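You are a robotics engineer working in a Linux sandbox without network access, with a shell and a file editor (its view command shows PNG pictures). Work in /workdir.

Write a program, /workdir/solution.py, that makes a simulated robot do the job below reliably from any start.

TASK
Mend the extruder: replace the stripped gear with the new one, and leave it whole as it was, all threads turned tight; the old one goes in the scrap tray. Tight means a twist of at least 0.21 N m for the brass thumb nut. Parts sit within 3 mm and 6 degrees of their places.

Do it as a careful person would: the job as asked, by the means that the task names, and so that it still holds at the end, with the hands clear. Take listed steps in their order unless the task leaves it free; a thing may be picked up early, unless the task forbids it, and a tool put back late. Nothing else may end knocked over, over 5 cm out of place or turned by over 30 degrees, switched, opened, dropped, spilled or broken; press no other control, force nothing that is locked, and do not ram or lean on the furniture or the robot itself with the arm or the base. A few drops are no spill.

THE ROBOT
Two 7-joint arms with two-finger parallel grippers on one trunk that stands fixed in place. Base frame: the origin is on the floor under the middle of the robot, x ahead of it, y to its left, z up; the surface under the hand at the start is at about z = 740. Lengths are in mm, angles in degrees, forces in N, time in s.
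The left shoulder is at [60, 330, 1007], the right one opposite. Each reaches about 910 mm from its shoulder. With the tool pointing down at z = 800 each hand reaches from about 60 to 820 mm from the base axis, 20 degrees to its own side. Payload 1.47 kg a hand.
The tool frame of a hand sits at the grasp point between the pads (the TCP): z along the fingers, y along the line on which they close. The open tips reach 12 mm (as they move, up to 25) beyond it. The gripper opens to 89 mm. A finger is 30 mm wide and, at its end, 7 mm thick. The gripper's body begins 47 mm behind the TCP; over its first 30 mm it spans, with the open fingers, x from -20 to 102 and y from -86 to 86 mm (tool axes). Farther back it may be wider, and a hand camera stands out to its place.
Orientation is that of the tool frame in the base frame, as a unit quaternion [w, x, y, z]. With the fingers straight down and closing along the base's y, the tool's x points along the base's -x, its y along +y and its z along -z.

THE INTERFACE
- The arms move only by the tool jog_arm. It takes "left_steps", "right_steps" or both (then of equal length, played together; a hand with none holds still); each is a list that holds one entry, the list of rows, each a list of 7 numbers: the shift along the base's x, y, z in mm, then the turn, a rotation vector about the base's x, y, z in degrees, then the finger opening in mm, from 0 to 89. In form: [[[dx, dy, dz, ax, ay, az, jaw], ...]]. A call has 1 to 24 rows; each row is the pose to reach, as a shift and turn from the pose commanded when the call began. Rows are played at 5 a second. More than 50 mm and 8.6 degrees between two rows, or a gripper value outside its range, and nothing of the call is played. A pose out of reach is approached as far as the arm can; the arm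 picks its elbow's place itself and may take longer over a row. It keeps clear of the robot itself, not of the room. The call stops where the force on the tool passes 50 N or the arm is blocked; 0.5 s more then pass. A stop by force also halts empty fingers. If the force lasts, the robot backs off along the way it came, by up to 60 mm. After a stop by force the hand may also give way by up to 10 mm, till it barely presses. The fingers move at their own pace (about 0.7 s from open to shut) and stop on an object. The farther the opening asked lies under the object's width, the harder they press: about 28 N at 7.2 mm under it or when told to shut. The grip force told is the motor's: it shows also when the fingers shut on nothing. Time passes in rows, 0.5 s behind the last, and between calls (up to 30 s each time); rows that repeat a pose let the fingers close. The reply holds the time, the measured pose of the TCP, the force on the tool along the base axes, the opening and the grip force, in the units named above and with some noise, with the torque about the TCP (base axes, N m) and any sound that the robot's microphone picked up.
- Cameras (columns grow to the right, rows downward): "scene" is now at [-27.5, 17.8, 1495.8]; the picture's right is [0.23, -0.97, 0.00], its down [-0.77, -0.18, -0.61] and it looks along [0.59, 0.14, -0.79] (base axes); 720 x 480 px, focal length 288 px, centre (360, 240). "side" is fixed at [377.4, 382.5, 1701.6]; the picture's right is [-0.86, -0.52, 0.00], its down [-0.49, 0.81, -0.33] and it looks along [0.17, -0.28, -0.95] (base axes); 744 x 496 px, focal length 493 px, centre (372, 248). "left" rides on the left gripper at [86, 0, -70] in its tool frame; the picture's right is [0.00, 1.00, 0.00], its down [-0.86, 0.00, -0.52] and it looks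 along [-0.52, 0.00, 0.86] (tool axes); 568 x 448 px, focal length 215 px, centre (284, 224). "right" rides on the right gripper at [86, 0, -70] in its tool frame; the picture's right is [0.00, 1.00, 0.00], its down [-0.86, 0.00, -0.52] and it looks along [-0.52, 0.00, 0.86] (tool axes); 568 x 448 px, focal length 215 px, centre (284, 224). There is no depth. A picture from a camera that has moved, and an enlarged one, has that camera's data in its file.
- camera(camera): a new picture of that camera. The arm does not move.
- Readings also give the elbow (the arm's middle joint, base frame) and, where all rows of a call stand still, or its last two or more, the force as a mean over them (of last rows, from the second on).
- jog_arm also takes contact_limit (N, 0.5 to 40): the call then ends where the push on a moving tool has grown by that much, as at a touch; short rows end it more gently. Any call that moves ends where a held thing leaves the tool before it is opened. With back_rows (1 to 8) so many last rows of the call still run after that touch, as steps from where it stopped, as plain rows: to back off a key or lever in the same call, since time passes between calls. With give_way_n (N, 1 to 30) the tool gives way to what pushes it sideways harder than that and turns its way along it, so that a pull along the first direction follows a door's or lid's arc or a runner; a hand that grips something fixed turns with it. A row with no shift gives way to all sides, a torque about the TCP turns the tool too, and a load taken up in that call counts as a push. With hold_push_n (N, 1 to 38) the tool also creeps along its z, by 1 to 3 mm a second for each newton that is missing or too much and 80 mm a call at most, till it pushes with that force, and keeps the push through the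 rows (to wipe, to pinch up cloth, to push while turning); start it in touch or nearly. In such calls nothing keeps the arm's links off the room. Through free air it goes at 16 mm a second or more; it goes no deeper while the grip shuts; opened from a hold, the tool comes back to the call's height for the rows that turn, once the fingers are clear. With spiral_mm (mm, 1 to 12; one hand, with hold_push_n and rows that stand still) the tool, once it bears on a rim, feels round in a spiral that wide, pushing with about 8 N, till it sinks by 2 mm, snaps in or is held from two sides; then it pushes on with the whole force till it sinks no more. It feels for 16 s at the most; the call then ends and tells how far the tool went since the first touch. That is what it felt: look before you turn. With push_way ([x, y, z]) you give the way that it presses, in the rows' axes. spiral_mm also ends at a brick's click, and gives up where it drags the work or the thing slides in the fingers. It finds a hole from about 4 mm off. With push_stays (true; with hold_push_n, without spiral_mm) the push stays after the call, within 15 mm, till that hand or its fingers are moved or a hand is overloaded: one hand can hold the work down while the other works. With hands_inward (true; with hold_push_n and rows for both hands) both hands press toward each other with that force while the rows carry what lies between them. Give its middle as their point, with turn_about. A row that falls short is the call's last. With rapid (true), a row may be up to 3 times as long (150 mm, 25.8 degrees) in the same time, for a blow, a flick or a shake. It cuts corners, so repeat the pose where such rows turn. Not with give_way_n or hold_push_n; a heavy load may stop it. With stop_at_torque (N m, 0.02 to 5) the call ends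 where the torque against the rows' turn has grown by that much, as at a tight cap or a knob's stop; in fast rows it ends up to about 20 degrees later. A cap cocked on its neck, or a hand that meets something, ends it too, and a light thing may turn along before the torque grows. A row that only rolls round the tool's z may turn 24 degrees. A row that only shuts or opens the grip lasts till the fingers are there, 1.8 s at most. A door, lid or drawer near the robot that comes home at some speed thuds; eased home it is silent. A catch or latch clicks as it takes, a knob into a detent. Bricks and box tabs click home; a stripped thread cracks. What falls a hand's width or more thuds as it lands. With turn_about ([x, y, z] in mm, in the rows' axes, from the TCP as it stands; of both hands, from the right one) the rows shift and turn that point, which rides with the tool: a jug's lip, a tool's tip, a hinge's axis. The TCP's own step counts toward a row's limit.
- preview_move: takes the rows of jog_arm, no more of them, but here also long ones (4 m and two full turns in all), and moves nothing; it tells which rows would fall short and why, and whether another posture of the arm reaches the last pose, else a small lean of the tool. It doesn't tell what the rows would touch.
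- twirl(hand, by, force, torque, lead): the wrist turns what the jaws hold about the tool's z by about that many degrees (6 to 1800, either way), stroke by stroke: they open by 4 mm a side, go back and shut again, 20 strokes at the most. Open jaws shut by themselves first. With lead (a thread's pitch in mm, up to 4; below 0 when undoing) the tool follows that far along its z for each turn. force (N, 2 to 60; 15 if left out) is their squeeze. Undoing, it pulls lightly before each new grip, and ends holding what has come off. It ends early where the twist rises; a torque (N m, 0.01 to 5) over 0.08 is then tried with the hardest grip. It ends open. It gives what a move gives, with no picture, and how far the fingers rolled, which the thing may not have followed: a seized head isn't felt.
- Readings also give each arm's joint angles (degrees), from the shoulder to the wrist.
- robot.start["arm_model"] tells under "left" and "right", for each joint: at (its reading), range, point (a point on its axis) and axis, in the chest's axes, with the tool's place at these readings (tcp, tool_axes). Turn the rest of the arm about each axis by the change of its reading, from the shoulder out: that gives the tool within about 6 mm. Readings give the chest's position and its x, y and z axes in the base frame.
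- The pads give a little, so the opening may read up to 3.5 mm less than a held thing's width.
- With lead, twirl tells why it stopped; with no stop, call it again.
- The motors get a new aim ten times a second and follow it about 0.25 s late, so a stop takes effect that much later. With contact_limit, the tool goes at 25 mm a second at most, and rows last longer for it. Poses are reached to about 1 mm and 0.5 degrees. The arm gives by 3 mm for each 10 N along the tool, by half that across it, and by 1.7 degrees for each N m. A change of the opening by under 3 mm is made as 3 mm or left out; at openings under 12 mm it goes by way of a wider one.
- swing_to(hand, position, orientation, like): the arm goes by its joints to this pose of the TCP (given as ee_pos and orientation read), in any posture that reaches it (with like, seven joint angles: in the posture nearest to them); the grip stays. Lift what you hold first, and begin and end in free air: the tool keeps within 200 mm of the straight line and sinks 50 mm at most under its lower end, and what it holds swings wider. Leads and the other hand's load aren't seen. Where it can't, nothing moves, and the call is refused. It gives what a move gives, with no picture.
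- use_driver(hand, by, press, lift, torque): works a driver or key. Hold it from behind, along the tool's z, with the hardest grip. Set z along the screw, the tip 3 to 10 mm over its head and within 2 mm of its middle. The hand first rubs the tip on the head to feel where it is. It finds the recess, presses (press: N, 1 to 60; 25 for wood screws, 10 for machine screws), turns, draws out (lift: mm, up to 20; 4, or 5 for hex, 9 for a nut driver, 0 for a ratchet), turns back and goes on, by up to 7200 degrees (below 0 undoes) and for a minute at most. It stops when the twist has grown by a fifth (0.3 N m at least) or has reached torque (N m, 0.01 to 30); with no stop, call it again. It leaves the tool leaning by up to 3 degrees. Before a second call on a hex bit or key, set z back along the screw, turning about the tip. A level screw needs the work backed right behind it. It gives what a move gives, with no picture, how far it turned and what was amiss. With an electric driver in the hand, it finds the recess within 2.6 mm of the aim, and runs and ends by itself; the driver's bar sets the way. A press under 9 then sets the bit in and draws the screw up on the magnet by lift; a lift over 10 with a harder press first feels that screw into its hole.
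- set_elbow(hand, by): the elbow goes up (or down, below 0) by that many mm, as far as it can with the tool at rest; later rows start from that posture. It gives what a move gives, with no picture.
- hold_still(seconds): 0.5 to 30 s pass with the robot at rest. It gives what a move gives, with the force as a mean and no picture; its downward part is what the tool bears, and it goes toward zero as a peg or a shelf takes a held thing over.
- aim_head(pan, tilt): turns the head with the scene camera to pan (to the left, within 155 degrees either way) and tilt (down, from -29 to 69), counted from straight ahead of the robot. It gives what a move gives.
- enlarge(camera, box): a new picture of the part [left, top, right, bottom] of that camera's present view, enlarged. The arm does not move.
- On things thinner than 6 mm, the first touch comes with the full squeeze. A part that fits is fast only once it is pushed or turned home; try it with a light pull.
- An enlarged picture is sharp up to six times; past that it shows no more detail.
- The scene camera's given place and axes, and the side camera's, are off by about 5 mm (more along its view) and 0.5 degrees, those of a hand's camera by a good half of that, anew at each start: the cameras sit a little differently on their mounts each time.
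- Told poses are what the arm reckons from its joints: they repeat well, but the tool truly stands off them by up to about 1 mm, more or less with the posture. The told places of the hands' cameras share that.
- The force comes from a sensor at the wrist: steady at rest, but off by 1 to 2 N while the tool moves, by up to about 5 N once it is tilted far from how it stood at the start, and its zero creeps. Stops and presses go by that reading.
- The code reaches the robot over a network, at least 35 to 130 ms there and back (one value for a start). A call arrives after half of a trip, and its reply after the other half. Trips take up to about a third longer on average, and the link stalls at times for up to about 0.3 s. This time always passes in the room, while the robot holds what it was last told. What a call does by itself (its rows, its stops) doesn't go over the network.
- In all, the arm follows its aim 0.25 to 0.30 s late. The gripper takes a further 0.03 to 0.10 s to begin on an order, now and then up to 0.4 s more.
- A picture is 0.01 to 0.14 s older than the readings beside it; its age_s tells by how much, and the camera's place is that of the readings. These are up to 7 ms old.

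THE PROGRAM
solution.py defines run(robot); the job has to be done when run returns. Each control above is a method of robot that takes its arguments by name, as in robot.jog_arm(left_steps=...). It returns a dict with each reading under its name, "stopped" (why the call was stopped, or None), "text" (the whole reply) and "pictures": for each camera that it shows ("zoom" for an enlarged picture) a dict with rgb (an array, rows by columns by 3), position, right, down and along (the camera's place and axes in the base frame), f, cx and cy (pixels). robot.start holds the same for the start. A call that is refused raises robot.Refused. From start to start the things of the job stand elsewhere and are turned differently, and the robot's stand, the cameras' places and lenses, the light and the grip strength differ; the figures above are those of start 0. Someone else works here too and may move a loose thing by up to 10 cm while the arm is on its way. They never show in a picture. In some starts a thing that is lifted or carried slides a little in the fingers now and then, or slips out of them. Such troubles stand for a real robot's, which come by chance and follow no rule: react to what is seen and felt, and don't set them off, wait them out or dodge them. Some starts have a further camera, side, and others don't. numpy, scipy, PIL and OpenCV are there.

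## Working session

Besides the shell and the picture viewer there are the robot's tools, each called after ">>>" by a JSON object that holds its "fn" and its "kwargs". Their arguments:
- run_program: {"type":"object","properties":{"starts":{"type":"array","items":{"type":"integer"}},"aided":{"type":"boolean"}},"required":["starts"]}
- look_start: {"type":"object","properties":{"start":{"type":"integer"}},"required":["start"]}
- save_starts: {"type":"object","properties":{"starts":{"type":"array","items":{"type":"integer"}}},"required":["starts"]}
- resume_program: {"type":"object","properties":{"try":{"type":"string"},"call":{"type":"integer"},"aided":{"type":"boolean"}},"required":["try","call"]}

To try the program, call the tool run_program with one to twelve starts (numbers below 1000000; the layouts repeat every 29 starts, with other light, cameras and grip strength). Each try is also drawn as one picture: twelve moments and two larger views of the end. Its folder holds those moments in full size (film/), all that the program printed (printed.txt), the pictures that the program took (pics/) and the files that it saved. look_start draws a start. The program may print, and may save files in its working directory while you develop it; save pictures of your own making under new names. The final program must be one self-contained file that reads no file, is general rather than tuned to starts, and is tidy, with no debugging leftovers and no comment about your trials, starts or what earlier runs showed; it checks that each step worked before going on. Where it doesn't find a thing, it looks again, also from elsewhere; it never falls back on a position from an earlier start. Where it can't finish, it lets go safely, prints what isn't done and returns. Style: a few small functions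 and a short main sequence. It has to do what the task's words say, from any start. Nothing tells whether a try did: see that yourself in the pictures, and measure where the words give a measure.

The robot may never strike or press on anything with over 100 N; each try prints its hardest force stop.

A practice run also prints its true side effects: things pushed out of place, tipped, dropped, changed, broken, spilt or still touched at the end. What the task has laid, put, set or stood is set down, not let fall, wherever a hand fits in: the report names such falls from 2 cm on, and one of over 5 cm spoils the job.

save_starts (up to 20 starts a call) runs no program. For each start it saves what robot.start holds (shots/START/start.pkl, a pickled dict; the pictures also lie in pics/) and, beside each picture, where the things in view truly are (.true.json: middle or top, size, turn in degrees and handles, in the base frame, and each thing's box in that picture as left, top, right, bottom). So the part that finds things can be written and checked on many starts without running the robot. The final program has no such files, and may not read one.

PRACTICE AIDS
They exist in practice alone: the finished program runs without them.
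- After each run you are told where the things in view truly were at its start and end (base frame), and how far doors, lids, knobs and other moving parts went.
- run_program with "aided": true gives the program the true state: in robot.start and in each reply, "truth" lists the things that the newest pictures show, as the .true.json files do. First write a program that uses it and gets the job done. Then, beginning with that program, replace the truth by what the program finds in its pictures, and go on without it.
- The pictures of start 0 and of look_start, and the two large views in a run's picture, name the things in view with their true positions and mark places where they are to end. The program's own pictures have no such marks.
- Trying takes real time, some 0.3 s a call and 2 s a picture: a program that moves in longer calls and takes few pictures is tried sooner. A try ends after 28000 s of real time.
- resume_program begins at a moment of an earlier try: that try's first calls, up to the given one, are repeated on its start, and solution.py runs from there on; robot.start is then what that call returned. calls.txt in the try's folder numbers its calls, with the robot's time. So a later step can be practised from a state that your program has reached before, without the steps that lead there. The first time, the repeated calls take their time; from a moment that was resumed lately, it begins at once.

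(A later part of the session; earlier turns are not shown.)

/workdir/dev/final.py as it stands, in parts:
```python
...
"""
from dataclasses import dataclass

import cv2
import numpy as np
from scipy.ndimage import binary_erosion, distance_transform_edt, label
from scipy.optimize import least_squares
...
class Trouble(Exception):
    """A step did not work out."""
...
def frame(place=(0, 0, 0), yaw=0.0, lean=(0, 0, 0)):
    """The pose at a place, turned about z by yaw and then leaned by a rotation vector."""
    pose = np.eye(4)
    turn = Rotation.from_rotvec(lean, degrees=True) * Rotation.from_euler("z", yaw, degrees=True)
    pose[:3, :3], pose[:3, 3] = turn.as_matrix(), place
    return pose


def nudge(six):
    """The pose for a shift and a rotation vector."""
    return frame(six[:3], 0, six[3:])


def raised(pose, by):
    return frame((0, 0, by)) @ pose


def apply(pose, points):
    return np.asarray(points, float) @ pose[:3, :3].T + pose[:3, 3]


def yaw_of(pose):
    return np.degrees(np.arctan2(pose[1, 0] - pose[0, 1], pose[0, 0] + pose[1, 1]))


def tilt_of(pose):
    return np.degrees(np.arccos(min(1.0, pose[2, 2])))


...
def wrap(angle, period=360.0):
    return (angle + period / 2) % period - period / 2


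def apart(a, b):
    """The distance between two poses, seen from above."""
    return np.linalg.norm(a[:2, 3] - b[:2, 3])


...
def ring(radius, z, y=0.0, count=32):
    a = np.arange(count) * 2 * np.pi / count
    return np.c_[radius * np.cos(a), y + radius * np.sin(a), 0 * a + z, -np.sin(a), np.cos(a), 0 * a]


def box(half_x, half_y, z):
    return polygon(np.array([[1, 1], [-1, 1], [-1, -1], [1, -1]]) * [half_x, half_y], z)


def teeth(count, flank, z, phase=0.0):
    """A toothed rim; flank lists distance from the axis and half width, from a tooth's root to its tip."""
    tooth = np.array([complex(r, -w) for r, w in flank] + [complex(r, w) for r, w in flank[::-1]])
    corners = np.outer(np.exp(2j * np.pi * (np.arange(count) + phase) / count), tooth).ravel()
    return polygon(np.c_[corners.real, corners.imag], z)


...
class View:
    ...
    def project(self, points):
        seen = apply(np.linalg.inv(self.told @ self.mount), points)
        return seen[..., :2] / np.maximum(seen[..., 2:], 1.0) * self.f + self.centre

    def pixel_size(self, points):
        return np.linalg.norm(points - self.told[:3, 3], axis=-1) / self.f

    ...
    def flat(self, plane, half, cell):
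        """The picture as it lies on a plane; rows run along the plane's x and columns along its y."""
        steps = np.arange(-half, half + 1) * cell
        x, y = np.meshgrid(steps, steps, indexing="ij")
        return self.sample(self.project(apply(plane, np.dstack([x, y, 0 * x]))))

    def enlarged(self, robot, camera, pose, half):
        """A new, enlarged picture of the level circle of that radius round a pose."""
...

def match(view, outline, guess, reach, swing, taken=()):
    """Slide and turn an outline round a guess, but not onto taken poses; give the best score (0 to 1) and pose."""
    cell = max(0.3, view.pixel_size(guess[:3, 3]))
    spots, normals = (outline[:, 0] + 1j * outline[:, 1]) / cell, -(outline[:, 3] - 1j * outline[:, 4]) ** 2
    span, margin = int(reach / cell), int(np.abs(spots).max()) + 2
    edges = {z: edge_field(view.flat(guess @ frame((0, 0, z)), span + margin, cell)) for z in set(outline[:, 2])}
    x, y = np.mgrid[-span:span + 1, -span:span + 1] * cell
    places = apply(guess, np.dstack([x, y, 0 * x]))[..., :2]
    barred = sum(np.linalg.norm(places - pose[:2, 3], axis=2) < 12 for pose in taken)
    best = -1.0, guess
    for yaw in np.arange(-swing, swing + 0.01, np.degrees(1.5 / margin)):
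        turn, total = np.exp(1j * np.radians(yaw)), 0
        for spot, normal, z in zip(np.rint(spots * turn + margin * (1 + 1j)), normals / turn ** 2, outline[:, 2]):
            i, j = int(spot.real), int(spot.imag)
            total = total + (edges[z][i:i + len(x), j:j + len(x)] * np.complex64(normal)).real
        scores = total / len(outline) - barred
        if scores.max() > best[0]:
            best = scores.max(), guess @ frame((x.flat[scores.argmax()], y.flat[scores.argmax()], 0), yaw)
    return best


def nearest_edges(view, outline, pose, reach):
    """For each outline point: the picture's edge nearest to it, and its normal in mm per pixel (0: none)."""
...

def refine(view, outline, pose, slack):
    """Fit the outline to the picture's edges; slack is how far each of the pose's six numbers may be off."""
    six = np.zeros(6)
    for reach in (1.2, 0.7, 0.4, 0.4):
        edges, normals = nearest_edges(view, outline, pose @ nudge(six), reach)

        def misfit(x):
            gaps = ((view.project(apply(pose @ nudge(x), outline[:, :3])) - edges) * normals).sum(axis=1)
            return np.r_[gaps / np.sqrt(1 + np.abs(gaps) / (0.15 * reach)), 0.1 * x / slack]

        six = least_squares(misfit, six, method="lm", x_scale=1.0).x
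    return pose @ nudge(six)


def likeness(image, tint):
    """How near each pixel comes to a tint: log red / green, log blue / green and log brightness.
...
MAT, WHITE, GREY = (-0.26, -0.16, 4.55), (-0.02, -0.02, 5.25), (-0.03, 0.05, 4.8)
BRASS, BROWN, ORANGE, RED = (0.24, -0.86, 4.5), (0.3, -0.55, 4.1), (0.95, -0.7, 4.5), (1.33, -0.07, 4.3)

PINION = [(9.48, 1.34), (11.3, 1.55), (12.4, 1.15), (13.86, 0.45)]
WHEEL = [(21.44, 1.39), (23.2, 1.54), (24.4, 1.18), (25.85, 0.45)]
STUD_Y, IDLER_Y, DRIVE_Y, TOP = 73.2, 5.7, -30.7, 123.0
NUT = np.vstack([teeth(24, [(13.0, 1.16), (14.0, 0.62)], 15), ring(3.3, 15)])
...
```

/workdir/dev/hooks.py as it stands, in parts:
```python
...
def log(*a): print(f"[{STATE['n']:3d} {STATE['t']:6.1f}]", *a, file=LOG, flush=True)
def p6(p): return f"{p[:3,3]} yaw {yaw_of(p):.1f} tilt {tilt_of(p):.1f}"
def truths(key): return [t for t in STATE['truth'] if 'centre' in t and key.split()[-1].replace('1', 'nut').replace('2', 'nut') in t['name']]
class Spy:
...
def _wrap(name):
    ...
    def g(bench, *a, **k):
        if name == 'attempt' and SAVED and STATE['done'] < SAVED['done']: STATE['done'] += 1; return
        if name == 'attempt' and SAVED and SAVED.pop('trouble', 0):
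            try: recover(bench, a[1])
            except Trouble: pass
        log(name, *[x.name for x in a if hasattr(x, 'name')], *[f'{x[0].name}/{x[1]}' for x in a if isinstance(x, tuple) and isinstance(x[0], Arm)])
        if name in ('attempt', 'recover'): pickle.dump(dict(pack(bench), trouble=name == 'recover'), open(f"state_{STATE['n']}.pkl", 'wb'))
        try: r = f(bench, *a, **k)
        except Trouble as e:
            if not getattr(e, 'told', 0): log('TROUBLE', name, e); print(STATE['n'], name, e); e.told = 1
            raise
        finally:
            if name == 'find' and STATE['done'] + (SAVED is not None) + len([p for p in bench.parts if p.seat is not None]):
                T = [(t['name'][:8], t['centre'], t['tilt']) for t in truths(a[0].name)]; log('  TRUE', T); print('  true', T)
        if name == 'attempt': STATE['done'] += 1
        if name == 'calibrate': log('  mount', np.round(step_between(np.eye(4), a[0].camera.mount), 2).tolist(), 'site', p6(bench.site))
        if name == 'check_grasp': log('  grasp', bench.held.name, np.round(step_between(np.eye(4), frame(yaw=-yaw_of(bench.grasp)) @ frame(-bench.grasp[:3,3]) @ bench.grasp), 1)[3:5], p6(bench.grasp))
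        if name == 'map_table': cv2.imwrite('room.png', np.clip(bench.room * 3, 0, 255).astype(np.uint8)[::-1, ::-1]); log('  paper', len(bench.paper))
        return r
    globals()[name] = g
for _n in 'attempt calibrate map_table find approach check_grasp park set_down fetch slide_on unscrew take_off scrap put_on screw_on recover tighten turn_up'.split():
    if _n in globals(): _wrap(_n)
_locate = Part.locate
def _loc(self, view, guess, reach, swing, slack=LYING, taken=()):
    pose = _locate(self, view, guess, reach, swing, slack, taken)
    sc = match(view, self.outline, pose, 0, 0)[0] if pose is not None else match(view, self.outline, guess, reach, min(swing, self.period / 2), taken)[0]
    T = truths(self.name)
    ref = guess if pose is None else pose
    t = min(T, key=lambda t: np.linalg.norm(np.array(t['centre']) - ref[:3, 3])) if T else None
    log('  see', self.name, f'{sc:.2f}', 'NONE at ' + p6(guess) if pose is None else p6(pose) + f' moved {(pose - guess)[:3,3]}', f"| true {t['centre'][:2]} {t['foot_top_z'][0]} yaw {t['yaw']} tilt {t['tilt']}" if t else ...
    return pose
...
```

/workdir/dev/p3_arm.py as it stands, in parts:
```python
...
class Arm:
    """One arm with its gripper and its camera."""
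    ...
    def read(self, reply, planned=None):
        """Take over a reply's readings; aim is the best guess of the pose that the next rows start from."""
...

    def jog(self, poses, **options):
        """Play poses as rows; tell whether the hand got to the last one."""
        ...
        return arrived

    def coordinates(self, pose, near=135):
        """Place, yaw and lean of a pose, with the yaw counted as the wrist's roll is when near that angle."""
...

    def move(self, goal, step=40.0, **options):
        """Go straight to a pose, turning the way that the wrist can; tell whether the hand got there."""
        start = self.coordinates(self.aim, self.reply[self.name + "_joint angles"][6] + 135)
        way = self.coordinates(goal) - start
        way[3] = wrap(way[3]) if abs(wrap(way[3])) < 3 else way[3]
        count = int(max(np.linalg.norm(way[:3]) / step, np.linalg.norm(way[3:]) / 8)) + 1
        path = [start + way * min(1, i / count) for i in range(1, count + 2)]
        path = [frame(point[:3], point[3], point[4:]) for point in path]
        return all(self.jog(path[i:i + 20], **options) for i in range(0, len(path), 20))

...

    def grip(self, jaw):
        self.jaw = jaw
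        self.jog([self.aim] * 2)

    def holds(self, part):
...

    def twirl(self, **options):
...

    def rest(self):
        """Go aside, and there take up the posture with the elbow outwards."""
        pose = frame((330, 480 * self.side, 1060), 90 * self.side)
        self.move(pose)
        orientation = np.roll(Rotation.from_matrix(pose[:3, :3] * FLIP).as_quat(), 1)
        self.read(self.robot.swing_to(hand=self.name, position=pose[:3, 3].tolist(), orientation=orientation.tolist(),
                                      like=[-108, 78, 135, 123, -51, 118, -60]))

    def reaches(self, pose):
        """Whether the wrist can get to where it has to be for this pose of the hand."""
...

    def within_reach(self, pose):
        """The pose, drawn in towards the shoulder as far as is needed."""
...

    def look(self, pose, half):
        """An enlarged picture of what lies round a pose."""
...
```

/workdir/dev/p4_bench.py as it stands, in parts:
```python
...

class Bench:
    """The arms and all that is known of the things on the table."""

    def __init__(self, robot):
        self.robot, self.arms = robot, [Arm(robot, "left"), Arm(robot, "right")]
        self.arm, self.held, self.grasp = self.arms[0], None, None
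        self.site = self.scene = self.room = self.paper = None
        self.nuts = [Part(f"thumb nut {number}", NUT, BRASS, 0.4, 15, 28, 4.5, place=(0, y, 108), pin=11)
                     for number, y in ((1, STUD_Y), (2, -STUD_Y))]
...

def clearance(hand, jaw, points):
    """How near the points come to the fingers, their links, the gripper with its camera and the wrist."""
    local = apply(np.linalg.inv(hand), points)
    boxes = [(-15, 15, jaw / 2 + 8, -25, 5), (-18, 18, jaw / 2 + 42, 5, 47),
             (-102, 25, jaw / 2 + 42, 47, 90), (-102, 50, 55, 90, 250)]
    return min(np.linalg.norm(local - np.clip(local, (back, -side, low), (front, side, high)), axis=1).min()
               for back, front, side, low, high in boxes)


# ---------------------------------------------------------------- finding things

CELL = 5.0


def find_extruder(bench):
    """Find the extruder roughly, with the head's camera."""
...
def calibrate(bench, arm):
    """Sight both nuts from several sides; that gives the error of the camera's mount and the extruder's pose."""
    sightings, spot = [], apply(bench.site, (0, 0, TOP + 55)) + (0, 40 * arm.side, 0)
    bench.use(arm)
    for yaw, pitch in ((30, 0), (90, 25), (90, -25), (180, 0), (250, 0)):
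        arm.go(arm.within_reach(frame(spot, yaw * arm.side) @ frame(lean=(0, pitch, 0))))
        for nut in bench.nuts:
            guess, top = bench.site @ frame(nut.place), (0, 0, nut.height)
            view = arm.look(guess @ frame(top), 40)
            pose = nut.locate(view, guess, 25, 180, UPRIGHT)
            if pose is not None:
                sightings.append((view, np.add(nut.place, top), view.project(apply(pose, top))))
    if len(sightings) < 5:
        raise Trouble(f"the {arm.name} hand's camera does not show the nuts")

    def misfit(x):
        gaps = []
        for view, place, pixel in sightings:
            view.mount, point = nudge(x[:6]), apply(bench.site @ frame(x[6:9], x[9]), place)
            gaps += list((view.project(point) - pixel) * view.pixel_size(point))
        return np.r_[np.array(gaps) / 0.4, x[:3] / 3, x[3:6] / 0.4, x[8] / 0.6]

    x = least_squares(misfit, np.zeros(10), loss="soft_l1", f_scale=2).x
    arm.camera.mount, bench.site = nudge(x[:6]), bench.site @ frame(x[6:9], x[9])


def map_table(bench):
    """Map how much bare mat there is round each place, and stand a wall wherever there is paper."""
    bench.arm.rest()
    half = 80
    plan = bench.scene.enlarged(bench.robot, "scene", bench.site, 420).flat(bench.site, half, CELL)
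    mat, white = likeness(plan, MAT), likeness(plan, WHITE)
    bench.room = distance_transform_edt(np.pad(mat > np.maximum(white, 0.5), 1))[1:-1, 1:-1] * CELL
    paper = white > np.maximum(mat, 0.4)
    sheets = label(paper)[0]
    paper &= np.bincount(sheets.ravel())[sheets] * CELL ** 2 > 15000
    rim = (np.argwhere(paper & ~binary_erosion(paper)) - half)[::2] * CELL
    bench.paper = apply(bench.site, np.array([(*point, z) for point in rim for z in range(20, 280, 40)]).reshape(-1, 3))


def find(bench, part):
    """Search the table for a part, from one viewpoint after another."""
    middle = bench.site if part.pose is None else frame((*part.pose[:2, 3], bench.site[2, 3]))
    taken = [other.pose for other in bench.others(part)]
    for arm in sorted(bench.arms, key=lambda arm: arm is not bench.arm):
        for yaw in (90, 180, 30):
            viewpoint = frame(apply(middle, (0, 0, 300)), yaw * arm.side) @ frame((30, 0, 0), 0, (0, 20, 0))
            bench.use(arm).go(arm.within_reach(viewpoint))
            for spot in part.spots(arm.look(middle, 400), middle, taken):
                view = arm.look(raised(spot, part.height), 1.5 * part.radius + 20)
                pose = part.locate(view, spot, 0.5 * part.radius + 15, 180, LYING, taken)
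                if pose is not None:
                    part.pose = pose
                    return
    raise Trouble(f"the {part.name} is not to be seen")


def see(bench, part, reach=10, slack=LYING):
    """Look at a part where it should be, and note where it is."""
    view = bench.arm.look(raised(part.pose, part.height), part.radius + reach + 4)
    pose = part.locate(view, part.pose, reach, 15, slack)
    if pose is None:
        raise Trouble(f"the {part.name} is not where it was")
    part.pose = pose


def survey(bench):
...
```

```bash
cd /workdir; python - <<'EOF'
def sub(f,a,b):
    s=open(f).read(); assert s.count(a)==1,(f,a,s.count(a)); open(f,'w').write(s.replace(a,b))
f='dev/p1_vision.py'
sub(f,'from dataclasses import dataclass\n','from contextlib import suppress\nfrom dataclasses import dataclass\n')
sub(f,'binary_erosion, distance_transform_edt, label','binary_erosion, binary_fill_holes, binary_opening, distance_transform_edt, maximum_filter')
sub(f,'np.arccos(min(1.0, pose[2, 2])))\n','np.arccos(np.clip(pose[2, 2], -1, 1)))\n\n\ndef tumbled(pose):\n    return tilt_of(pose) > 15\n')
sub(f,'''def match(view, outline, guess, reach, swing, taken=()):
    """Slide and turn an outline round a guess, but not onto taken poses; give the best score (0 to 1) and pose."""
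    cell = max(0.3, view.pixel_size(guess[:3, 3]))
''','''def match(view, outline, guess, reach=0, swing=0):
    """Slide and turn an outline in its plane round a guess; give the best score (0 to 1) and its pose."""
    cell = max(view.pixel_size(guess[:3, 3]), np.clip(reach / 40, 0.3, 1.0))
''')
sub(f,'''    places = apply(guess, np.dstack([x, y, 0 * x]))[..., :2]
    barred = sum(np.linalg.norm(places - pose[:2, 3], axis=2) < 12 for pose in taken)
''','')
sub(f,'len(outline) - barred','len(outline)')
sub(f,'''    def pixel_size(self, points):''','''    def ray(self, point):
        way = point - self.told[:3, 3]
        return way / np.linalg.norm(way)

    def pixel_size(self, points):''')
s=open(f).read(); a=s.index('def refine')
s=s[:a]+'''def refine(sights, pose, slack):
    """Fit pairs of a view and an outline to the pictures' edges; slack is how far the pose's six numbers may be off."""
    six = np.zeros(6)
    for reach in (1.2, 0.7, 0.4, 0.4):
        found = [(view, outline[:, :3], *nearest_edges(view, outline, pose @ nudge(six), reach))
                 for view, outline in sights]

        def misfit(x):
            gaps = np.hstack([[], *(((view.project(apply(pose @ nudge(x), points)) - edges) * normals).sum(axis=1)
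                                    for view, points, edges, normals in found)])
            return np.r_[gaps / np.sqrt(1 + np.abs(gaps) / (0.15 * reach)), 0.1 * x / slack]

        six = least_squares(misfit, six, method="lm", x_scale=1.0).x
    return pose @ nudge(six)
'''
open(f,'w').write(s)

f='dev/p2_parts.py'
s=open(f).read(); a=s.index('NUT = '); 
s=s[:a].replace('PINION = ','KNURL = [(13.0, 1.16), (14.0, 0.62)]\nPINION = ')+'''NUT = np.vstack([teeth(24, KNURL, 15), ring(3.3, 15)])
NUT_BELOW = np.vstack([teeth(24, KNURL, 5), ring(7, 0, 0, 48), ring(3.3, 0)])
BRIDGE = np.vstack([box(15.05, 86.2, 8), ring(4.5, 8, IDLER_Y), ring(4.5, 8, DRIVE_Y),
                    ring(3.5, 8, STUD_Y, 16), ring(3.5, 8, -STUD_Y, 16)])
BUSHING = np.vstack([ring(7.5, 8), ring(4.92, 8)])
BUSHING_BELOW = np.vstack([ring(7.5, 0), ring(4.92, 0)])
DRIVE = np.vstack([teeth(24, WHEEL, 10), ring(11, 22, 0, 64), ring(4.3, 22)])
DRIVE_BELOW = np.vstack([teeth(24, WHEEL, 0), ring(4.3, 0, 0, 64)])
DOUBLE = np.vstack([teeth(12, PINION, 26), ring(4.3, 26), teeth(24, WHEEL, 10, 0.5)])
DOUBLE_BELOW = np.vstack([teeth(24, WHEEL, 0, 0.5), ring(4.3, 0, 0, 64)])
TRAY = np.vstack([box(55, 45, 22), box(52, 42, 22)])
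EXTRUDER = np.vstack([box(15, 58, 108)[np.abs(box(15, 58, 108)[:, 4]) > 0.5],
                      ring(13.6, TOP, STUD_Y), ring(13.6, TOP, -STUD_Y),
                      ring(4.5, 108, IDLER_Y, 12), ring(4.5, 108, DRIVE_Y, 12)])
EXTRUDER_BODY = np.vstack([box(50, 100, 15), box(30, 90, 40), box(30, 90, 64),
                           *(ring(7, z, y, 8) for z in (80, 100, 119) for y in (STUD_Y, -STUD_Y)),
                           *(ring(4, z, y, 8) for z in (85, 106) for y in (IDLER_Y, DRIVE_Y))])[:, :3]

LYING = np.array([9, 9, 0.01, 0.01, 0.01, 9])
UPRIGHT = np.array([9, 9, 9, 0.01, 0.01, 9])
LOOSE = np.full(6, 9.0)
LEANS = [frame(yaw=heading) @ frame(lean=(0, tilt, 0)) for tilt in range(0, 181, 15)
         for heading in np.linspace(0, 360, max(1, round(24 * np.sin(np.radians(tilt)))), endpoint=False)]
TIPPING = 60        # the pitch of a hand that is to tip a tumbled part over


@dataclass(eq=False)
class Part:
    name: str
    tint: tuple
    outline: np.ndarray             # its edges as seen from above
    underside: np.ndarray = None    # and from below, if it can tumble
    sure: float = 0.5               # the score of its outline from which on it counts as seen
    period: float = 15              # the least turn that leaves it looking the same
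    neck: float = 0.0               # its width where it is gripped when upright
    tips: float = 1.5               # how far over its underside the fingertips then end
    sides: range = range(0, 360, 15)  # and the hand's yaws at which that can be done
    waist: float = 5.0              # the height of the middle of its widest rim
    place: tuple = None             # where it belongs in the extruder's frame
    pin: float = 0.0                # how far the pin that it sits on stands out over that place
    pose: np.ndarray = None         # where it was last seen
    seat: np.ndarray = None         # where the arm that works on it saw it in the extruder
    arm: "Arm" = None

    @property
    def radius(self):
        return np.hypot(*self.outline[:, :2].T).max()

    @property
    def height(self):
        return self.outline[:, 2].max()

    @property
    def width(self):
        return 2 * self.radius if tumbled(self.pose) else self.neck

    def middle(self, pose):
        return frame(apply(pose, (0, 0, self.height / 2)))

    def points(self, pose):
        below = self.outline * [1, 1, 0, 1, 1, 1] if self.underside is None else self.underside
        return apply(pose, np.vstack([self.outline, below])[::3, :3])

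    def alike(self, pose):
        return [pose @ frame(yaw=yaw) for yaw in np.arange(0, 360, self.period)]

    def grips(self, pose, pitch):
        """The hand's poses that grip it, pitched by that much about the line on which the fingers close."""
        angle = np.radians(pitch)
        hand = frame((15 * (1 - np.sin(angle)) * np.cos(angle), 0, 0), 0, (0, pitch, 0)) @ frame((-15, 0, 25))
        if not tumbled(pose):
            return [pose @ frame((0, 0, self.tips), yaw) @ hand for yaw in self.sides]
        x, y, z = apply(pose, (0, 0, self.waist))
        z = max(z - 12.5, self.points(pose)[:, 2].min() + 1.5)
        heading = np.degrees(np.arctan2(pose[1, 2], pose[0, 2]))
        yaws = range(0, 360, 15) if tilt_of(pose) > 170 else [0] if pitch == TIPPING else [0, 180]
        return [frame((x, y, z), heading + yaw) @ hand for yaw in yaws]

    def tipped(self, pose, hand):
        """The hand's pose that has tipped it from upside down onto its rim, or from there upright."""
        tilt, pivot = tilt_of(pose), apply(pose, (0, 0, self.waist))
        turn = tilt - 90 if tilt > 105 else min(tilt, 90)
        return frame(pivot, 0, -turn * hand[:3, 1]) @ frame(-pivot) @ hand

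    def sights(self, views, pose):
        """Each view that does not show it edge-on, with the outline of the side that it shows."""
        facings = [-view.ray(pose[:3, 3]) @ pose[:3, 2] for view in views]
        sights = [(view, self.outline if facing > 0 else self.underside)
                  for view, facing in zip(views, facings) if abs(facing) > 0.33]
        return [sight for sight in sights if sight[1] is not None]

    def scores(self, views, pose):
        return sorted([0, 0] + [match(*sight, pose)[0] for sight in self.sights(views, pose)])

    def locate(self, view, guess, reach, slack):
        """Its pose in a picture, near an upright guess; None if it is not there."""
        pose = match(view, self.outline, guess, reach, min(15, self.period / 2))[1]
        pose = refine([(view, self.outline)], pose, slack)
        return pose if match(view, self.outline, pose)[0] > self.sure else None

    def recognise(self, views, middle):
        """Its pose near a place, however it lies, as the last view shows and another confirms it; or None."""
        view, leans = views[-1], LEANS[:1] if self.underside is None else LEANS
        guesses = [middle @ lean @ frame((0, 0, -self.height / 2)) for lean in leans]
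        found = [(*match(*sight, guess, 8 + self.radius / 2, self.period / 2), sight)
                 for guess in guesses for sight in self.sights([view], guess)]
        rated = [(self.sure + 0.15, None)]
        for _, pose, sight in sorted(found, key=lambda item: -item[0])[:6]:
            pose = refine([sight], pose, UPRIGHT if self.underside is None else LOOSE)
            ray = view.ray(apply(pose, sight[1][:, :3]).mean(axis=0))
            poses = [frame(ray * depth) @ pose for depth in np.arange(-24, 24, 0.8)]
            pose = max(poses, key=lambda pose: sum(self.scores(views[:-1], pose)))
            pose = refine(self.sights(views, pose), pose, LOOSE)
            rated.append((self.scores(views, pose)[-2], pose))
        return max(rated, key=lambda item: item[0])[1]

    def blobs(self, views, plane, half, cell):
        """How much each place of a plane looks like it by its colour."""
        like = np.mean([likeness(view.flat(plane, half, cell), self.tint) for view in views], axis=0)
        inner, outer = 0.6 * np.abs(self.outline[:, :2]).max(axis=0).min() / cell, 2 * self.radius / cell
        return cv2.GaussianBlur(like, (0, 0), inner) - 2 * cv2.GaussianBlur(like, (0, 0), outer)
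'''
open(f,'w').write(s)

f='dev/p3_arm.py'
s=open(f).read(); a=s.index('    def move('); b=s.index('    def grip(')
s=s[:a]+'''    def path(self, stops, step=40.0):
        """The poses that lead straight from stop to stop, turning the way that the wrist can."""
        points = [self.coordinates(self.aim, self.reply[self.name + "_joint angles"][6] + 135)]
        for stop in stops:
            way = self.coordinates(stop) - points[-1]
            way[3] = wrap(way[3]) if abs(wrap(way[3])) < 10 else way[3]
            count = int(max(np.linalg.norm(way[:3]) / step, (abs(way[3]) + np.linalg.norm(way[4:])) / 8.3)) + 1
            points += [points[-1] + way * (i + 1) / count for i in range(count)]
        return [frame(point[:3], point[3], point[4:]) for point in points[1:] + points[-1:]]

    def move(self, *stops, step=40.0, **options):
        """Tell whether the hand got by all these poses to the last one."""
        path = self.path(stops, step)
        return all(self.jog(path[i:i + 24], **options) for i in range(0, len(path), 24))

    def go(self, *stops):
        """Move through free air."""
        if not self.move(*stops):
            raise Trouble(f"the {self.name} arm was stopped on its way")

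    def lower(self, by, step, force):
        """Go down till the hand feels that force; tell whether it went all the way."""
        return self.move(raised(self.aim, -by), step=step, contact_limit=force)

'''+s[b:]
s=s.replace('''        self.read(self.robot.swing_to(hand=self.name, position=pose[:3, 3].tolist(), orientation=orientation.tolist(),
                                      like=[-108, 78, 135, 123, -51, 118, -60]))
''','''        with suppress(self.robot.Refused):
            self.read(self.robot.swing_to(hand=self.name, position=pose[:3, 3].tolist(),
                                          orientation=orientation.tolist(), like=[-108, 78, 135, 123, -51, 118, -60]))
''').replace('''    def path(self''','''    def roll(self, pose):
        return self.side * self.coordinates(pose)[3]

    def path(self''')
open(f,'w').write(s)

f='dev/p4_bench.py'
s=open(f).read(); a=s.index('class Bench'); b=s.index('def clearance'); c=s.index('def map_table')
head=s[:a]+'''CELL, HALF = 5.0, 80        # the map of the table: a cell's size, and the cells from its middle to its border


class Bench:
    """The arms and all that is known of the things on the table."""

    def __init__(self, robot):
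        self.robot, self.arms = robot, [Arm(robot, "left"), Arm(robot, "right")]
        self.arm, self.held, self.grasp = self.arms[0], None, None
        self.site = self.scene = self.room = self.paper = None
        self.nuts = [Part(name, BRASS, NUT, NUT_BELOW, 0.4, neck=28, tips=4.5, waist=10, place=(0, y, 108), pin=11)
                     for name, y in (("first thumb nut", STUD_Y), ("second thumb nut", -STUD_Y))]
        self.bridge = Part("bridge", GREY, BRIDGE, period=360, neck=30, sides=(90, 270), place=(0, 0, 100), pin=19)
        self.bushing = Part("bushing", BRASS, BUSHING, BUSHING_BELOW, 0.45, neck=15, waist=4,
                            place=(0, IDLER_Y, 91), pin=15)
        self.drive = Part("drive gear", ORANGE, DRIVE, DRIVE_BELOW, 0.3, neck=22, tips=13, place=(0, DRIVE_Y, 77), pin=29)
        self.old, self.new = [Part(name, tint, DOUBLE, DOUBLE_BELOW, 0.28, period=30, neck=27, tips=13,
                                   sides=range(15, 360, 30), place=(0, IDLER_Y, 65), pin=41)
                              for name, tint in (("stripped gear", BROWN), ("new gear", WHITE))]
        self.tray = Part("scrap tray", RED, TRAY, sure=0.4, period=180)
        self.parts = [*self.nuts, self.bridge, self.bushing, self.drive, self.old, self.new, self.tray]

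    def use(self, arm):
        """Work with this arm from now on, with the other one out of the way."""
        if arm is not self.arm:
            self.arm.rest()
        self.arm = arm
        return arm

    def by_nearness(self, pose):
        return sorted(self.arms, key=lambda arm: np.linalg.norm(arm.shoulder - pose[:3, 3]))

    def others(self, part):
        return [other for other in self.parts if other is not part and other.pose is not None]

    def on_extruder(self, pose):
        return pose[2, 3] > self.site[2, 3] + 45

    def on_pin(self, part, pose):
        return self.on_extruder(pose) and not tumbled(pose) and apart(pose, self.site @ frame(part.place)) < 5

    def over(self, hand, part):
        """The pose above this one at which the fingers and a part in them pass over everything."""
        lowest = 25 + part.tips + 10 * np.sin(np.radians(tilt_of(hand)))
        return raised(hand, max(0, self.site[2, 3] + TOP + 5 + lowest - hand[2, 3]))

    def obstacles(self, part):
        return np.vstack([apply(self.site, EXTRUDER_BODY), self.paper,
                          *(other.points(other.pose) for other in self.others(part))])

    def best(self, arm, part, pose, hands, roll=90):
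        """The cost and the best of the hand's poses for a part at a pose; the cost is infinite if none will do.

        It rises as the hand has less room. Among equals, the hand that is nearest to that roll is taken.
        """
        obstacles, rated = self.obstacles(part), [(np.inf, np.inf, None)]
        for hand in hands:
            tipping = tilt_of(hand) > TIPPING - 5
            poses = [hand, part.tipped(pose, hand)] if tipping else [hand]
            in_range = 30 < arm.roll(hand) < 190 if tipping else -10 < arm.roll(hand) < 275
            if in_range and all(arm.reaches(one) for one in [*poses, self.over(hand, part)]):
                if self.on_pin(part, pose):
                    cost = abs(wrap(yaw_of(hand) - yaw_of(self.site) - 90, 180))
                else:
                    room = min(clearance(one, part.width + 12, obstacles) for one in poses)
                    cost = 5 * max(0, 15 - room) if room > 0 else np.inf
                rated.append((cost + 0.15 * abs(arm.roll(hand) - roll), cost, hand))
        return min(rated, key=lambda item: item[0])[1:]

    def best_grip(self, part, pose, way):
        return self.best(way[0], part, pose, part.grips(pose, way[1]))

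    def best_way(self, part, pose, favourite):
        """The arm and the pitch of its hand that suit a part at a pose; the favourite, if it will do."""
        pitches = [0] if self.on_pin(part, pose) else [0, 8, 16, 24, 32]
        if favourite[1] == TIPPING and not self.on_extruder(pose):
            pitches = [TIPPING, *pitches]
        costs = {(arm, pitch): self.best_grip(part, pose, (arm, pitch))[0] + 60 * ((arm, pitch) != favourite) + 25 * rank
                 for arm in self.arms for rank, pitch in enumerate(pitches)}
        if min(costs.values()) == np.inf:
            raise Trouble(f"no hand can get at the place for the {part.name}")
        return min(costs, key=costs.get)

    def space_round(self, points, obstacles):
        """How much bare mat there is round these points."""
        cells = np.rint(apply(np.linalg.inv(self.site), points)[:, :2] / CELL + HALF).clip(0, 2 * HALF).astype(int)
        return min(self.room[tuple(cells.T)].min(), cdist(points[:, :2], obstacles[:, :2]).min())

    def free_spot(self, *ways):
        """A pose on the mat for the held part, where it can be gripped again in these ways.

        It is the best by the length of the way there, the turn of the hand and the nearness of the table's front edge.
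        """
        part, now = self.held, self.arm.pose @ self.grasp
        laid = frame(-now[:3, 3]) @ now if tumbled(now) else frame(yaw=yaw_of(now))
        laid, obstacles = raised(laid, -part.points(laid)[:, 2].min()), self.obstacles(part)
        cells = np.argwhere(self.room[::3, ::3] > 25) * 3 - HALF
        places = apply(self.site, np.c_[cells * CELL, np.zeros(len(cells))])
        effort = np.linalg.norm(places - now[:3, 3], axis=1) + 0.5 * np.maximum(0, self.site[0, 3] - places[:, 0])
        turns = np.arange(-180, 180, 30)
        order = np.argsort((effort[:, None] + np.abs(turns)).ravel())
        for margin, cost in ((30, 10), (15, 45)):
            for index in order:
                spot = frame(places[index // len(turns)], turns[index % len(turns)]) @ laid
                if (self.space_round(part.points(spot)[::2], obstacles) > margin
                        and self.best(self.arm, part, spot, [spot @ np.linalg.inv(self.grasp)])[0] < cost
                        and all(self.best_grip(part, spot, way)[0] < cost for way in ways)):
                    return spot
        raise Trouble(f"there is no room to set the {part.name} down")


'''
mid=s[b:c].replace('''CELL = 5.0


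''','').replace('''finding things

def''','''finding things

def''').replace('nut.locate(view, guess, 25, 180, UPRIGHT)','nut.locate(view, guess, 25, UPRIGHT)')
mid=mid.replace('''    return min(np.linalg.norm(local - np.clip(local, (back, -side, low), (front, side, high)), axis=1).min()
               for back, front, side, low, high in boxes)
''','''    gaps = [local - np.clip(local, (back, -side, low), (front, side, high)) for back, front, side, low, high in boxes]
    return np.linalg.norm(gaps, axis=2).min(initial=100)


def travel(bench, part, goal):
    """Take the hand up, across over everything and clear of the leaflet, and down to a pose."""
    arm = bench.arm
    start, end = bench.over(arm.aim, part), bench.over(goal, part)
    routes = [(start, frame((-back, 0, 0)) @ start, frame((-back, 0, 0)) @ end, end, goal) for back in (0, 80, 160)]
    arm.go(*max(routes, key=lambda stops: min(5, *(clearance(one, arm.jaw, bench.paper) for one in arm.path(stops)))))
''')
tail='''def map_table(bench):
    """Map how much bare mat there is round each place, and stand a wall wherever there is paper."""
    bench.arm.rest()
    plan = bench.scene.enlarged(bench.robot, "scene", bench.site, 420).flat(bench.site, HALF, CELL)
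    mat, white = likeness(plan, MAT), likeness(plan, WHITE)
    bench.room = distance_transform_edt(np.pad(mat > np.maximum(white, 0.5), 1))[1:-1, 1:-1] * CELL
    paper = np.pad(white > np.maximum(mat, 0.4), ((0, 1), (0, 0)), constant_values=True)
    paper = binary_opening(binary_fill_holes(paper), np.ones((13, 13)))
    rim = (np.argwhere(paper & ~binary_erosion(paper)) - HALF)[::2] * CELL
    bench.paper = apply(bench.site, np.array([(*point, z) for point in rim for z in range(20, 280, 40)]).reshape(-1, 3))


def view_from(bench, part, hand, pose, half):
    """A list of the picture of a pose from a pose of the hand; it is empty if the hand cannot be there."""
    hand = bench.arm.within_reach(hand)
    if clearance(hand, 89, bench.paper) < 15:
        return []
    with suppress(Trouble):
        travel(bench, part, hand)
    return [bench.arm.look(pose, half)]


def spots(bench, part, middle):
    """The places on the table round a pose, and on the extruder, that look most like a part by their colour."""
    arm, cell, half = bench.arm, 3.0, 140
    hands = [frame(apply(middle, (x, y * arm.side, 300)), yaw * arm.side) @ frame(lean=(0, 20, 0))
             for x, y, yaw in ((0, 140, 90), (-140, 0, 45), (0, -100, 90))]
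    views = [view for hand in hands for view in view_from(bench, part, hand, middle, 600)]
    if not views:
        return []
    levels = np.arange(part.height / 2, TOP + 15, 12)
    blobs = np.dstack([part.blobs(views, raised(middle, z), half, cell) - z / 4000 for z in levels])
    x, y = np.mgrid[-half:half + 1, -half:half + 1] * cell
    on_site = apply(np.linalg.inv(bench.site) @ middle, np.dstack([x, y, 0 * x]))
    blobs[..., 1:] *= np.all(np.abs(on_site) < (55, 105, 9), axis=2)[..., None]
    peaks = np.argwhere((blobs == maximum_filter(blobs, (9, 9, 5))) & (blobs > 0.02))
    found = [middle @ frame(((i - half) * cell, (j - half) * cell, levels[k]))
             for i, j, k in sorted(peaks, key=lambda peak: -blobs[tuple(peak)])]
    taken = [other.middle(other.pose)[:3, 3] for other in bench.others(part) if other.tint == part.tint]
    return [spot for spot in found if all(np.linalg.norm(spot[:3, 3] - place) > 18 for place in taken)
            and cdist(np.linspace(bench.site[:3, 3], spot[:3, 3]), bench.paper).min(initial=100) > 22][:3]


def examine(bench, part, spot):
    """Look at a place from all round till the part is recognised there; give its pose or None."""
    arm, views = bench.use(bench.by_nearness(spot)[0]), []
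    for heading in (45, 90, 0, -45, 135, 180, 225, 270):
        camera = frame(spot[:3, 3], heading * arm.side) @ frame((-220, 0, 160))
        hand = frame(camera[:3, 3], max(0, heading) * arm.side) @ frame((86, 0, 0))
        for view in view_from(bench, part, hand, spot, 1.5 * part.radius + 20):
            views.append(view)
            pose = part.recognise(views, spot) if len(views) > 1 else None
            if pose is not None:
                return pose
    return None


def find(bench, part):
    """Search for a part round the place where it was last, and then farther out to either side."""
    last = bench.site if part.pose is None else part.middle(part.pose)
    for arm in bench.arms:
        arm.jaw = 89.0
    for shift in (0, 300, -300):
        middle = frame((last[0, 3], last[1, 3] + shift, bench.site[2, 3]))
        bench.use(bench.by_nearness(middle)[0])
        for spot in spots(bench, part, middle) + [last] * (shift == 0):
            pose = examine(bench, part, spot)
            if pose is not None:
                if part is bench.bushing and tilt_of(pose) > 90:
                    pose = pose @ frame((0, 0, part.height), 0, (180, 0, 0))
                upright = np.radians(tilt_of(pose)) * part.radius < 2
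                part.pose = frame(pose[:3, 3], yaw_of(pose)) if upright else pose
                return
    raise Trouble(f"the {part.name} is not to be seen")


def see(bench, part, slack=LYING):
    """Look at an upright part where it should be, and note where it is."""
    view = bench.arm.look(raised(part.pose, part.height), part.radius + 14)
    pose = part.locate(view, part.pose, 10, slack)
    if pose is None:
        raise Trouble(f"the {part.name} is not where it was")
    part.pose = pose


def survey(bench):
    find_extruder(bench)
    for arm in bench.arms:
        calibrate(bench, arm)
    map_table(bench)
    for part in (*bench.nuts, bench.bridge, bench.bushing, bench.drive, bench.old):
        part.pose = bench.site @ frame(part.place)
        part.arm = bench.by_nearness(part.pose)[0]
    find(bench, bench.new)
    find(bench, bench.tray)
'''
open(f,'w').write(head+mid+tail)
EOF
cat > dev/p5_hands.py <<'EOF'


# ---------------------------------------------------------------- handling parts

def approach(bench, part, way):
    """Bring the open fingers round a part, looking at it again on the way."""
    arm = bench.use(way[0])
    arm.jaw = part.width + 12
    hand = bench.best_grip(part, part.pose, way)[1]
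    if hand is None:
        raise Trouble(f"the {arm.name} hand cannot get at the {part.name}")
    travel(bench, part, bench.over(hand, part))
    if not tumbled(part.pose):
        see(bench, part)
        hand = bench.best_grip(part, part.pose, way)[1]
        if hand is None or not arm.move(bench.over(hand, part), raised(hand, part.height + 6 - part.tips),
                                        step=6, contact_limit=8):
            raise Trouble(f"the way to the {part.name} is not free")
        grip = np.linalg.inv(part.pose) @ hand
        see(bench, part)
        hand = part.pose @ grip
    arm.move(raised(hand, 10), step=5, contact_limit=6) and arm.move(hand, step=2, contact_limit=5)
    if np.linalg.norm(arm.pose[:3, 3] - hand[:3, 3]) > 3:
        raise Trouble(f"the fingers met something beside the {part.name}")
    if part.seat is None:
        part.seat = part.pose


def hold(bench, part):
    """Note that the shut fingers hold the part."""
    if not bench.arm.holds(part):
        raise Trouble(f"the fingers did not get the {part.name}")
    bench.held, bench.grasp = part, np.linalg.inv(bench.arm.pose) @ part.pose


def pick(bench, part, way):
    approach(bench, part, way)
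    bench.arm.grip(part.width - 9)
    hold(bench, part)


def carry(bench, hand, height):
    """Draw the held part gently up its pin, if it is on one, and take it to that height over a pose of the hand."""
    arm, part = bench.arm, bench.held
    pose = arm.pose @ bench.grasp
    rest = part.seat[2, 3] + part.pin - 4 - pose[2, 3]
    if bench.on_pin(part, pose) and rest > 0 and not arm.move(raised(arm.aim, rest), step=4, contact_limit=20):
        raise Trouble(f"the {part.name} did not come up")
    travel(bench, part, raised(hand, height))


def hand_for(bench, goal):
    """The hand's pose that puts the held part at a goal."""
    arm, part = bench.arm, bench.held
    hands = [pose @ np.linalg.inv(bench.grasp) for pose in part.alike(goal)]
    hand = bench.best(arm, part, goal, hands, arm.roll(arm.aim))[1]
    if hand is None:
        raise Trouble(f"the {arm.name} hand cannot get the {part.name} to its place")
    return hand


def let_go(bench, part):
    """Open the fingers and draw the hand up."""
    arm = bench.arm
    if bench.held:
        part.pose, bench.held = arm.pose @ bench.grasp, None
    arm.grip(min(89.0, max(arm.jaw, arm.gap + 12)))
    arm.go(bench.over(arm.aim, part))


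def set_down(bench, hand):
    """Take the held part to where this pose of the hand stands it on something, and leave it there."""
    arm, part = bench.arm, bench.held
    level = (hand @ bench.grasp)[2, 3]
    carry(bench, hand, 28)
    arm.lower(23, 5, 4) and arm.lower(11, 1, 3)
    if not arm.holds(part) or abs(arm.pose[2, 3] - hand[2, 3]) > 5:
        raise Trouble(f"the {part.name} did not come to stand where it should")
    let_go(bench, part)
    if tumbled(part.pose):
        find(bench, part)
    else:
        part.pose = frame((*part.pose[:2, 3], level), yaw_of(part.pose))
        see(bench, part)


def park(bench, *ways):
    """Set the held part down on the mat, where it can be gripped again in these ways."""
    set_down(bench, bench.free_spot(*ways) @ np.linalg.inv(bench.grasp))


def tip(bench):
    """Tip the held part over where it is, by up to a quarter turn towards standing upright."""
    arm, part = bench.arm, bench.held
    hand = part.tipped(part.pose, arm.aim)
    arm.go(raised(arm.aim, 16), raised(hand, 22))
    arm.lower(45, 1.2, 3)
    let_go(bench, part)
    find(bench, part)


def fetch(bench, part, way):
    """Get a part into the hand in this way; first turn it upright, or move it to a better place, if need be."""
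    for _ in range(8):
        first = bench.best_way(part, part.pose, (way[0], TIPPING) if tumbled(part.pose) else way)
        pick(bench, part, first)
        if first[1] == TIPPING:
            tip(bench)
        elif tumbled(part.pose):
            park(bench, (first[0], TIPPING))
        elif first != way:
            park(bench, way)
        else:
            return
    raise Trouble(f"the {part.name} cannot be got into the hand as it has to be")


def check_grasp(bench):
    """See how the held part sits in the fingers now."""
    arm, part = bench.arm, bench.held
    guess = arm.pose @ bench.grasp
    pose = part.locate(arm.look(raised(guess, part.height), part.radius + 10), guess, 8, LOOSE)
    if pose is None or not arm.holds(part):
        raise Trouble(f"the {part.name} has slipped")
    bench.grasp = np.linalg.inv(arm.pose) @ pose


def slide_on(bench, part, depth):
    """Lower the held part over its pin till it is no more than depth above its seat."""
    arm = bench.arm
    carry(bench, hand_for(bench, part.seat), part.pin + 10)
    check_grasp(bench)
    hand = hand_for(bench, part.seat)
    stops = [raised(hand, part.pin + 8), raised(hand, depth - 4)]
    for _ in range(4):
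        arm.move(*stops, step=2, contact_limit=8)
        height = arm.pose[2, 3] - hand[2, 3]
        if not arm.holds(part):
            break
        if height < depth:
            return
        if height > part.pin - 3:
            arm.jog([arm.aim] * 3, hold_push_n=6, spiral_mm=3)
        else:
            arm.jog([arm.aim @ frame(yaw=yaw) for yaw in (2, 4, 2, 0, -2, -4, -2, 0)], hold_push_n=4)
        stops = [raised(arm.aim, hand[2, 3] + depth - 4 - arm.aim[2, 3])]
    raise Trouble(f"the {part.name} does not go on")


def check_seated(bench, part):
    part.pose = frame(part.seat[:3, 3], yaw_of(part.pose))
    see(bench, part)
    if apart(part.pose, part.seat) > 1.8:
        raise Trouble(f"the {part.name} is not in its seat")


def follow(bench, nut):
    """Centre the open fingers anew on a nut that has moved along its stud."""
    see(bench, nut, UPRIGHT)
    bench.arm.go(frame((*nut.seat[:2, 3], nut.pose[2, 3] + 25 + nut.tips), yaw_of(bench.arm.aim)))


# ---------------------------------------------------------------- the steps of the job

def unscrew(bench, nut):
    if not bench.on_pin(nut, nut.pose):
        return take_off(bench, nut)
    arm = nut.arm
    approach(bench, nut, (arm, 0))
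    for _ in range(8):
        arm.twirl(by=-1800, force=30, lead=-1.0)
        if arm.holds(nut):
            arm.jaw, nut.pose = nut.neck - 9, arm.pose @ frame((0, 0, -26 - nut.tips))
            hold(bench, nut)
            return park(bench, (arm, 0))
        follow(bench, nut)
    raise Trouble(f"the {nut.name} does not come off")


def take_off(bench, part):
    if bench.on_extruder(part.pose):
        way = bench.best_way(part, part.pose, (part.arm, 0))
        pick(bench, part, way)
        park(bench, (way[0], TIPPING if tumbled(part.pose) else 0))


def scrap(bench, gear):
    tray = bench.tray
    find(bench, tray)
    inside = raised(tray.pose, 4)
    fetch(bench, gear, bench.best_way(gear, inside, (gear.arm, 0)))
    set_down(bench, hand_for(bench, inside))
    see(bench, tray)
    if apart(gear.pose, tray.pose) > 18:
        raise Trouble(f"the {gear.name} is not in the {tray.name}")


def put_on(bench, part):
    if part is bench.new:
        part.seat, part.arm = bench.old.seat, bench.old.arm
    fetch(bench, part, (part.arm, 0))
    slide_on(bench, part, 2)
    let_go(bench, part)
    check_seated(bench, part)


def screw_on(bench, nut):
    arm = nut.arm
    if bench.on_pin(nut, nut.pose):
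        unscrew(bench, nut)
    fetch(bench, nut, (arm, 0))
    slide_on(bench, nut, 8.8)
    arm.jog([arm.aim] * 3, hold_push_n=5)
    nut.pose, bench.held = arm.pose @ bench.grasp, None
    for _ in range(8):
        reply = arm.twirl(by=1800, force=20, lead=1.0, torque=0.3)
        if "rose to the torque" in (reply["stopped"] or ""):
            let_go(bench, nut)
            return check_seated(bench, nut)
        follow(bench, nut)
    raise Trouble(f"the {nut.name} does not get tight")


def empty_hand(bench, part):
    """Set down whatever is still in the fingers, open them and take them clear."""
    arm = bench.arm
    if bench.held and arm.gap > arm.jaw + 3:
        with suppress(Trouble):
            carry(bench, bench.free_spot() @ np.linalg.inv(bench.grasp), 35)
    if bench.held and arm.gap > arm.jaw + 3:
        arm.lower(180, 2, 4)
    let_go(bench, part)


def attempt(bench, step, part):
    """Do a step; when it goes wrong, look where the part is now and begin the step again."""
    for tries_left in range(5, -1, -1):
        try:
            if tries_left < 5:
                recover(bench, part)
            return step(bench, part)
        except Trouble:
            if not tries_left:
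                raise


def recover(bench, part):
    empty_hand(bench, part)
    bench.arm.rest()
    find(bench, part)


def run(robot):
    bench = Bench(robot)
    steps = [*((unscrew, nut) for nut in bench.nuts),
             *((take_off, part) for part in (bench.bridge, bench.bushing, bench.drive)),
             (scrap, bench.old),
             *((put_on, part) for part in (bench.new, bench.drive, bench.bushing, bench.bridge)),
             *((screw_on, nut) for nut in bench.nuts)]
    try:
        survey(bench)
        while steps:
            attempt(bench, *steps[0])
            del steps[0]
        print("The extruder is mended.")
    except (Trouble, robot.Refused) as trouble:
        print(f"Stopped, as {trouble}. Not done:",
              "; ".join(f"{step.__name__.replace('_', ' ')} the {part.name}" for step, part in steps))
        if bench.room is not None:
            with suppress(Trouble, robot.Refused):
                empty_hand(bench, steps[0][1])
    bench.arm.rest()
EOF
python - <<'EOF'
f='/workdir/dev/hooks.py'; s=open(f).read()
s=s.replace("key.split()[-1].replace('1', 'nut').replace('2', 'nut') in t['name']","(key.split()[-1] if 'nut' in key or 'tray' in key else key) in t['name']")
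s=s.replace('''def _loc(self, view, guess, reach, swing, slack=LYING, taken=()):
    pose = _locate(self, view, guess, reach, swing, slack, taken)
    sc = match(view, self.outline, pose, 0, 0)[0] if pose is not None else match(view, self.outline, guess, reach, min(swing, self.period / 2), taken)[0]''','''_rec = Part.recognise
def _recog(self, views, middle):
    pose = _rec(self, views, middle)
    log('  recognise', self.name, len(views), 'at', middle[:3, 3], None if pose is None else (p6(pose), 'mid', self.middle(pose)[:3, 3], np.round(self.scores(views, pose)[2:], 2).tolist()))
    return pose
Part.recognise = _recog
def _loc(self, view, guess, reach, slack):
    pose = _locate(self, view, guess, reach, slack)
    sc = match(view, self.outline, pose)[0] if pose is not None else match(view, self.outline, guess, reach, min(15, self.period / 2))[0]''')
s=s.replace('''            if name == 'find' and STATE['done'] + (SAVED is not None) + len([p for p in bench.parts if p.seat is not None]):
                T = [(t['name'][:8], t['centre'], t['tilt']) for t in truths(a[0].name)]; log('  TRUE', T); print('  true', T)''','''            if name == 'find':
                T = [(t['centre'], t['tilt']) for t in truths(a[0].name)]; log('  TRUE', T)
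                if STATE.get('bad') and a[0].pose is not None and a[0] is not bench.tray: print('  found', a[0].middle(a[0].pose)[:3, 3].round(), round(tilt_of(a[0].pose)), 'true', T)''')
s=s.replace("e.told = 1\n","e.told = STATE['bad'] = 1\n").replace("        if name == 'attempt': STATE['done'] += 1\n","        if name == 'attempt': STATE['done'] += 1\n        if name == 'spots': log('  spots', [p[:3, 3].round().tolist() for p in r])\n")
s=s.replace("'attempt calibrate","'spots tip attempt calibrate").replace("        if name == 'map_table': cv2.imwrite('room.png', np.clip(bench.room * 3, 0, 255).astype(np.uint8)[::-1, ::-1]); log('  paper', len(bench.paper))","        if name == 'map_table': log('  paper', len(bench.paper))")
open(f,'w').write(s)
EOF
./build.sh; python -m pyflakes dev/final.py 2>/dev/null; sed -n '/finding things/,/def find_extruder/p' dev/final.py
```

```text
992 dev/final.py
# ---------------------------------------------------------------- finding things

def find_extruder(bench):
```

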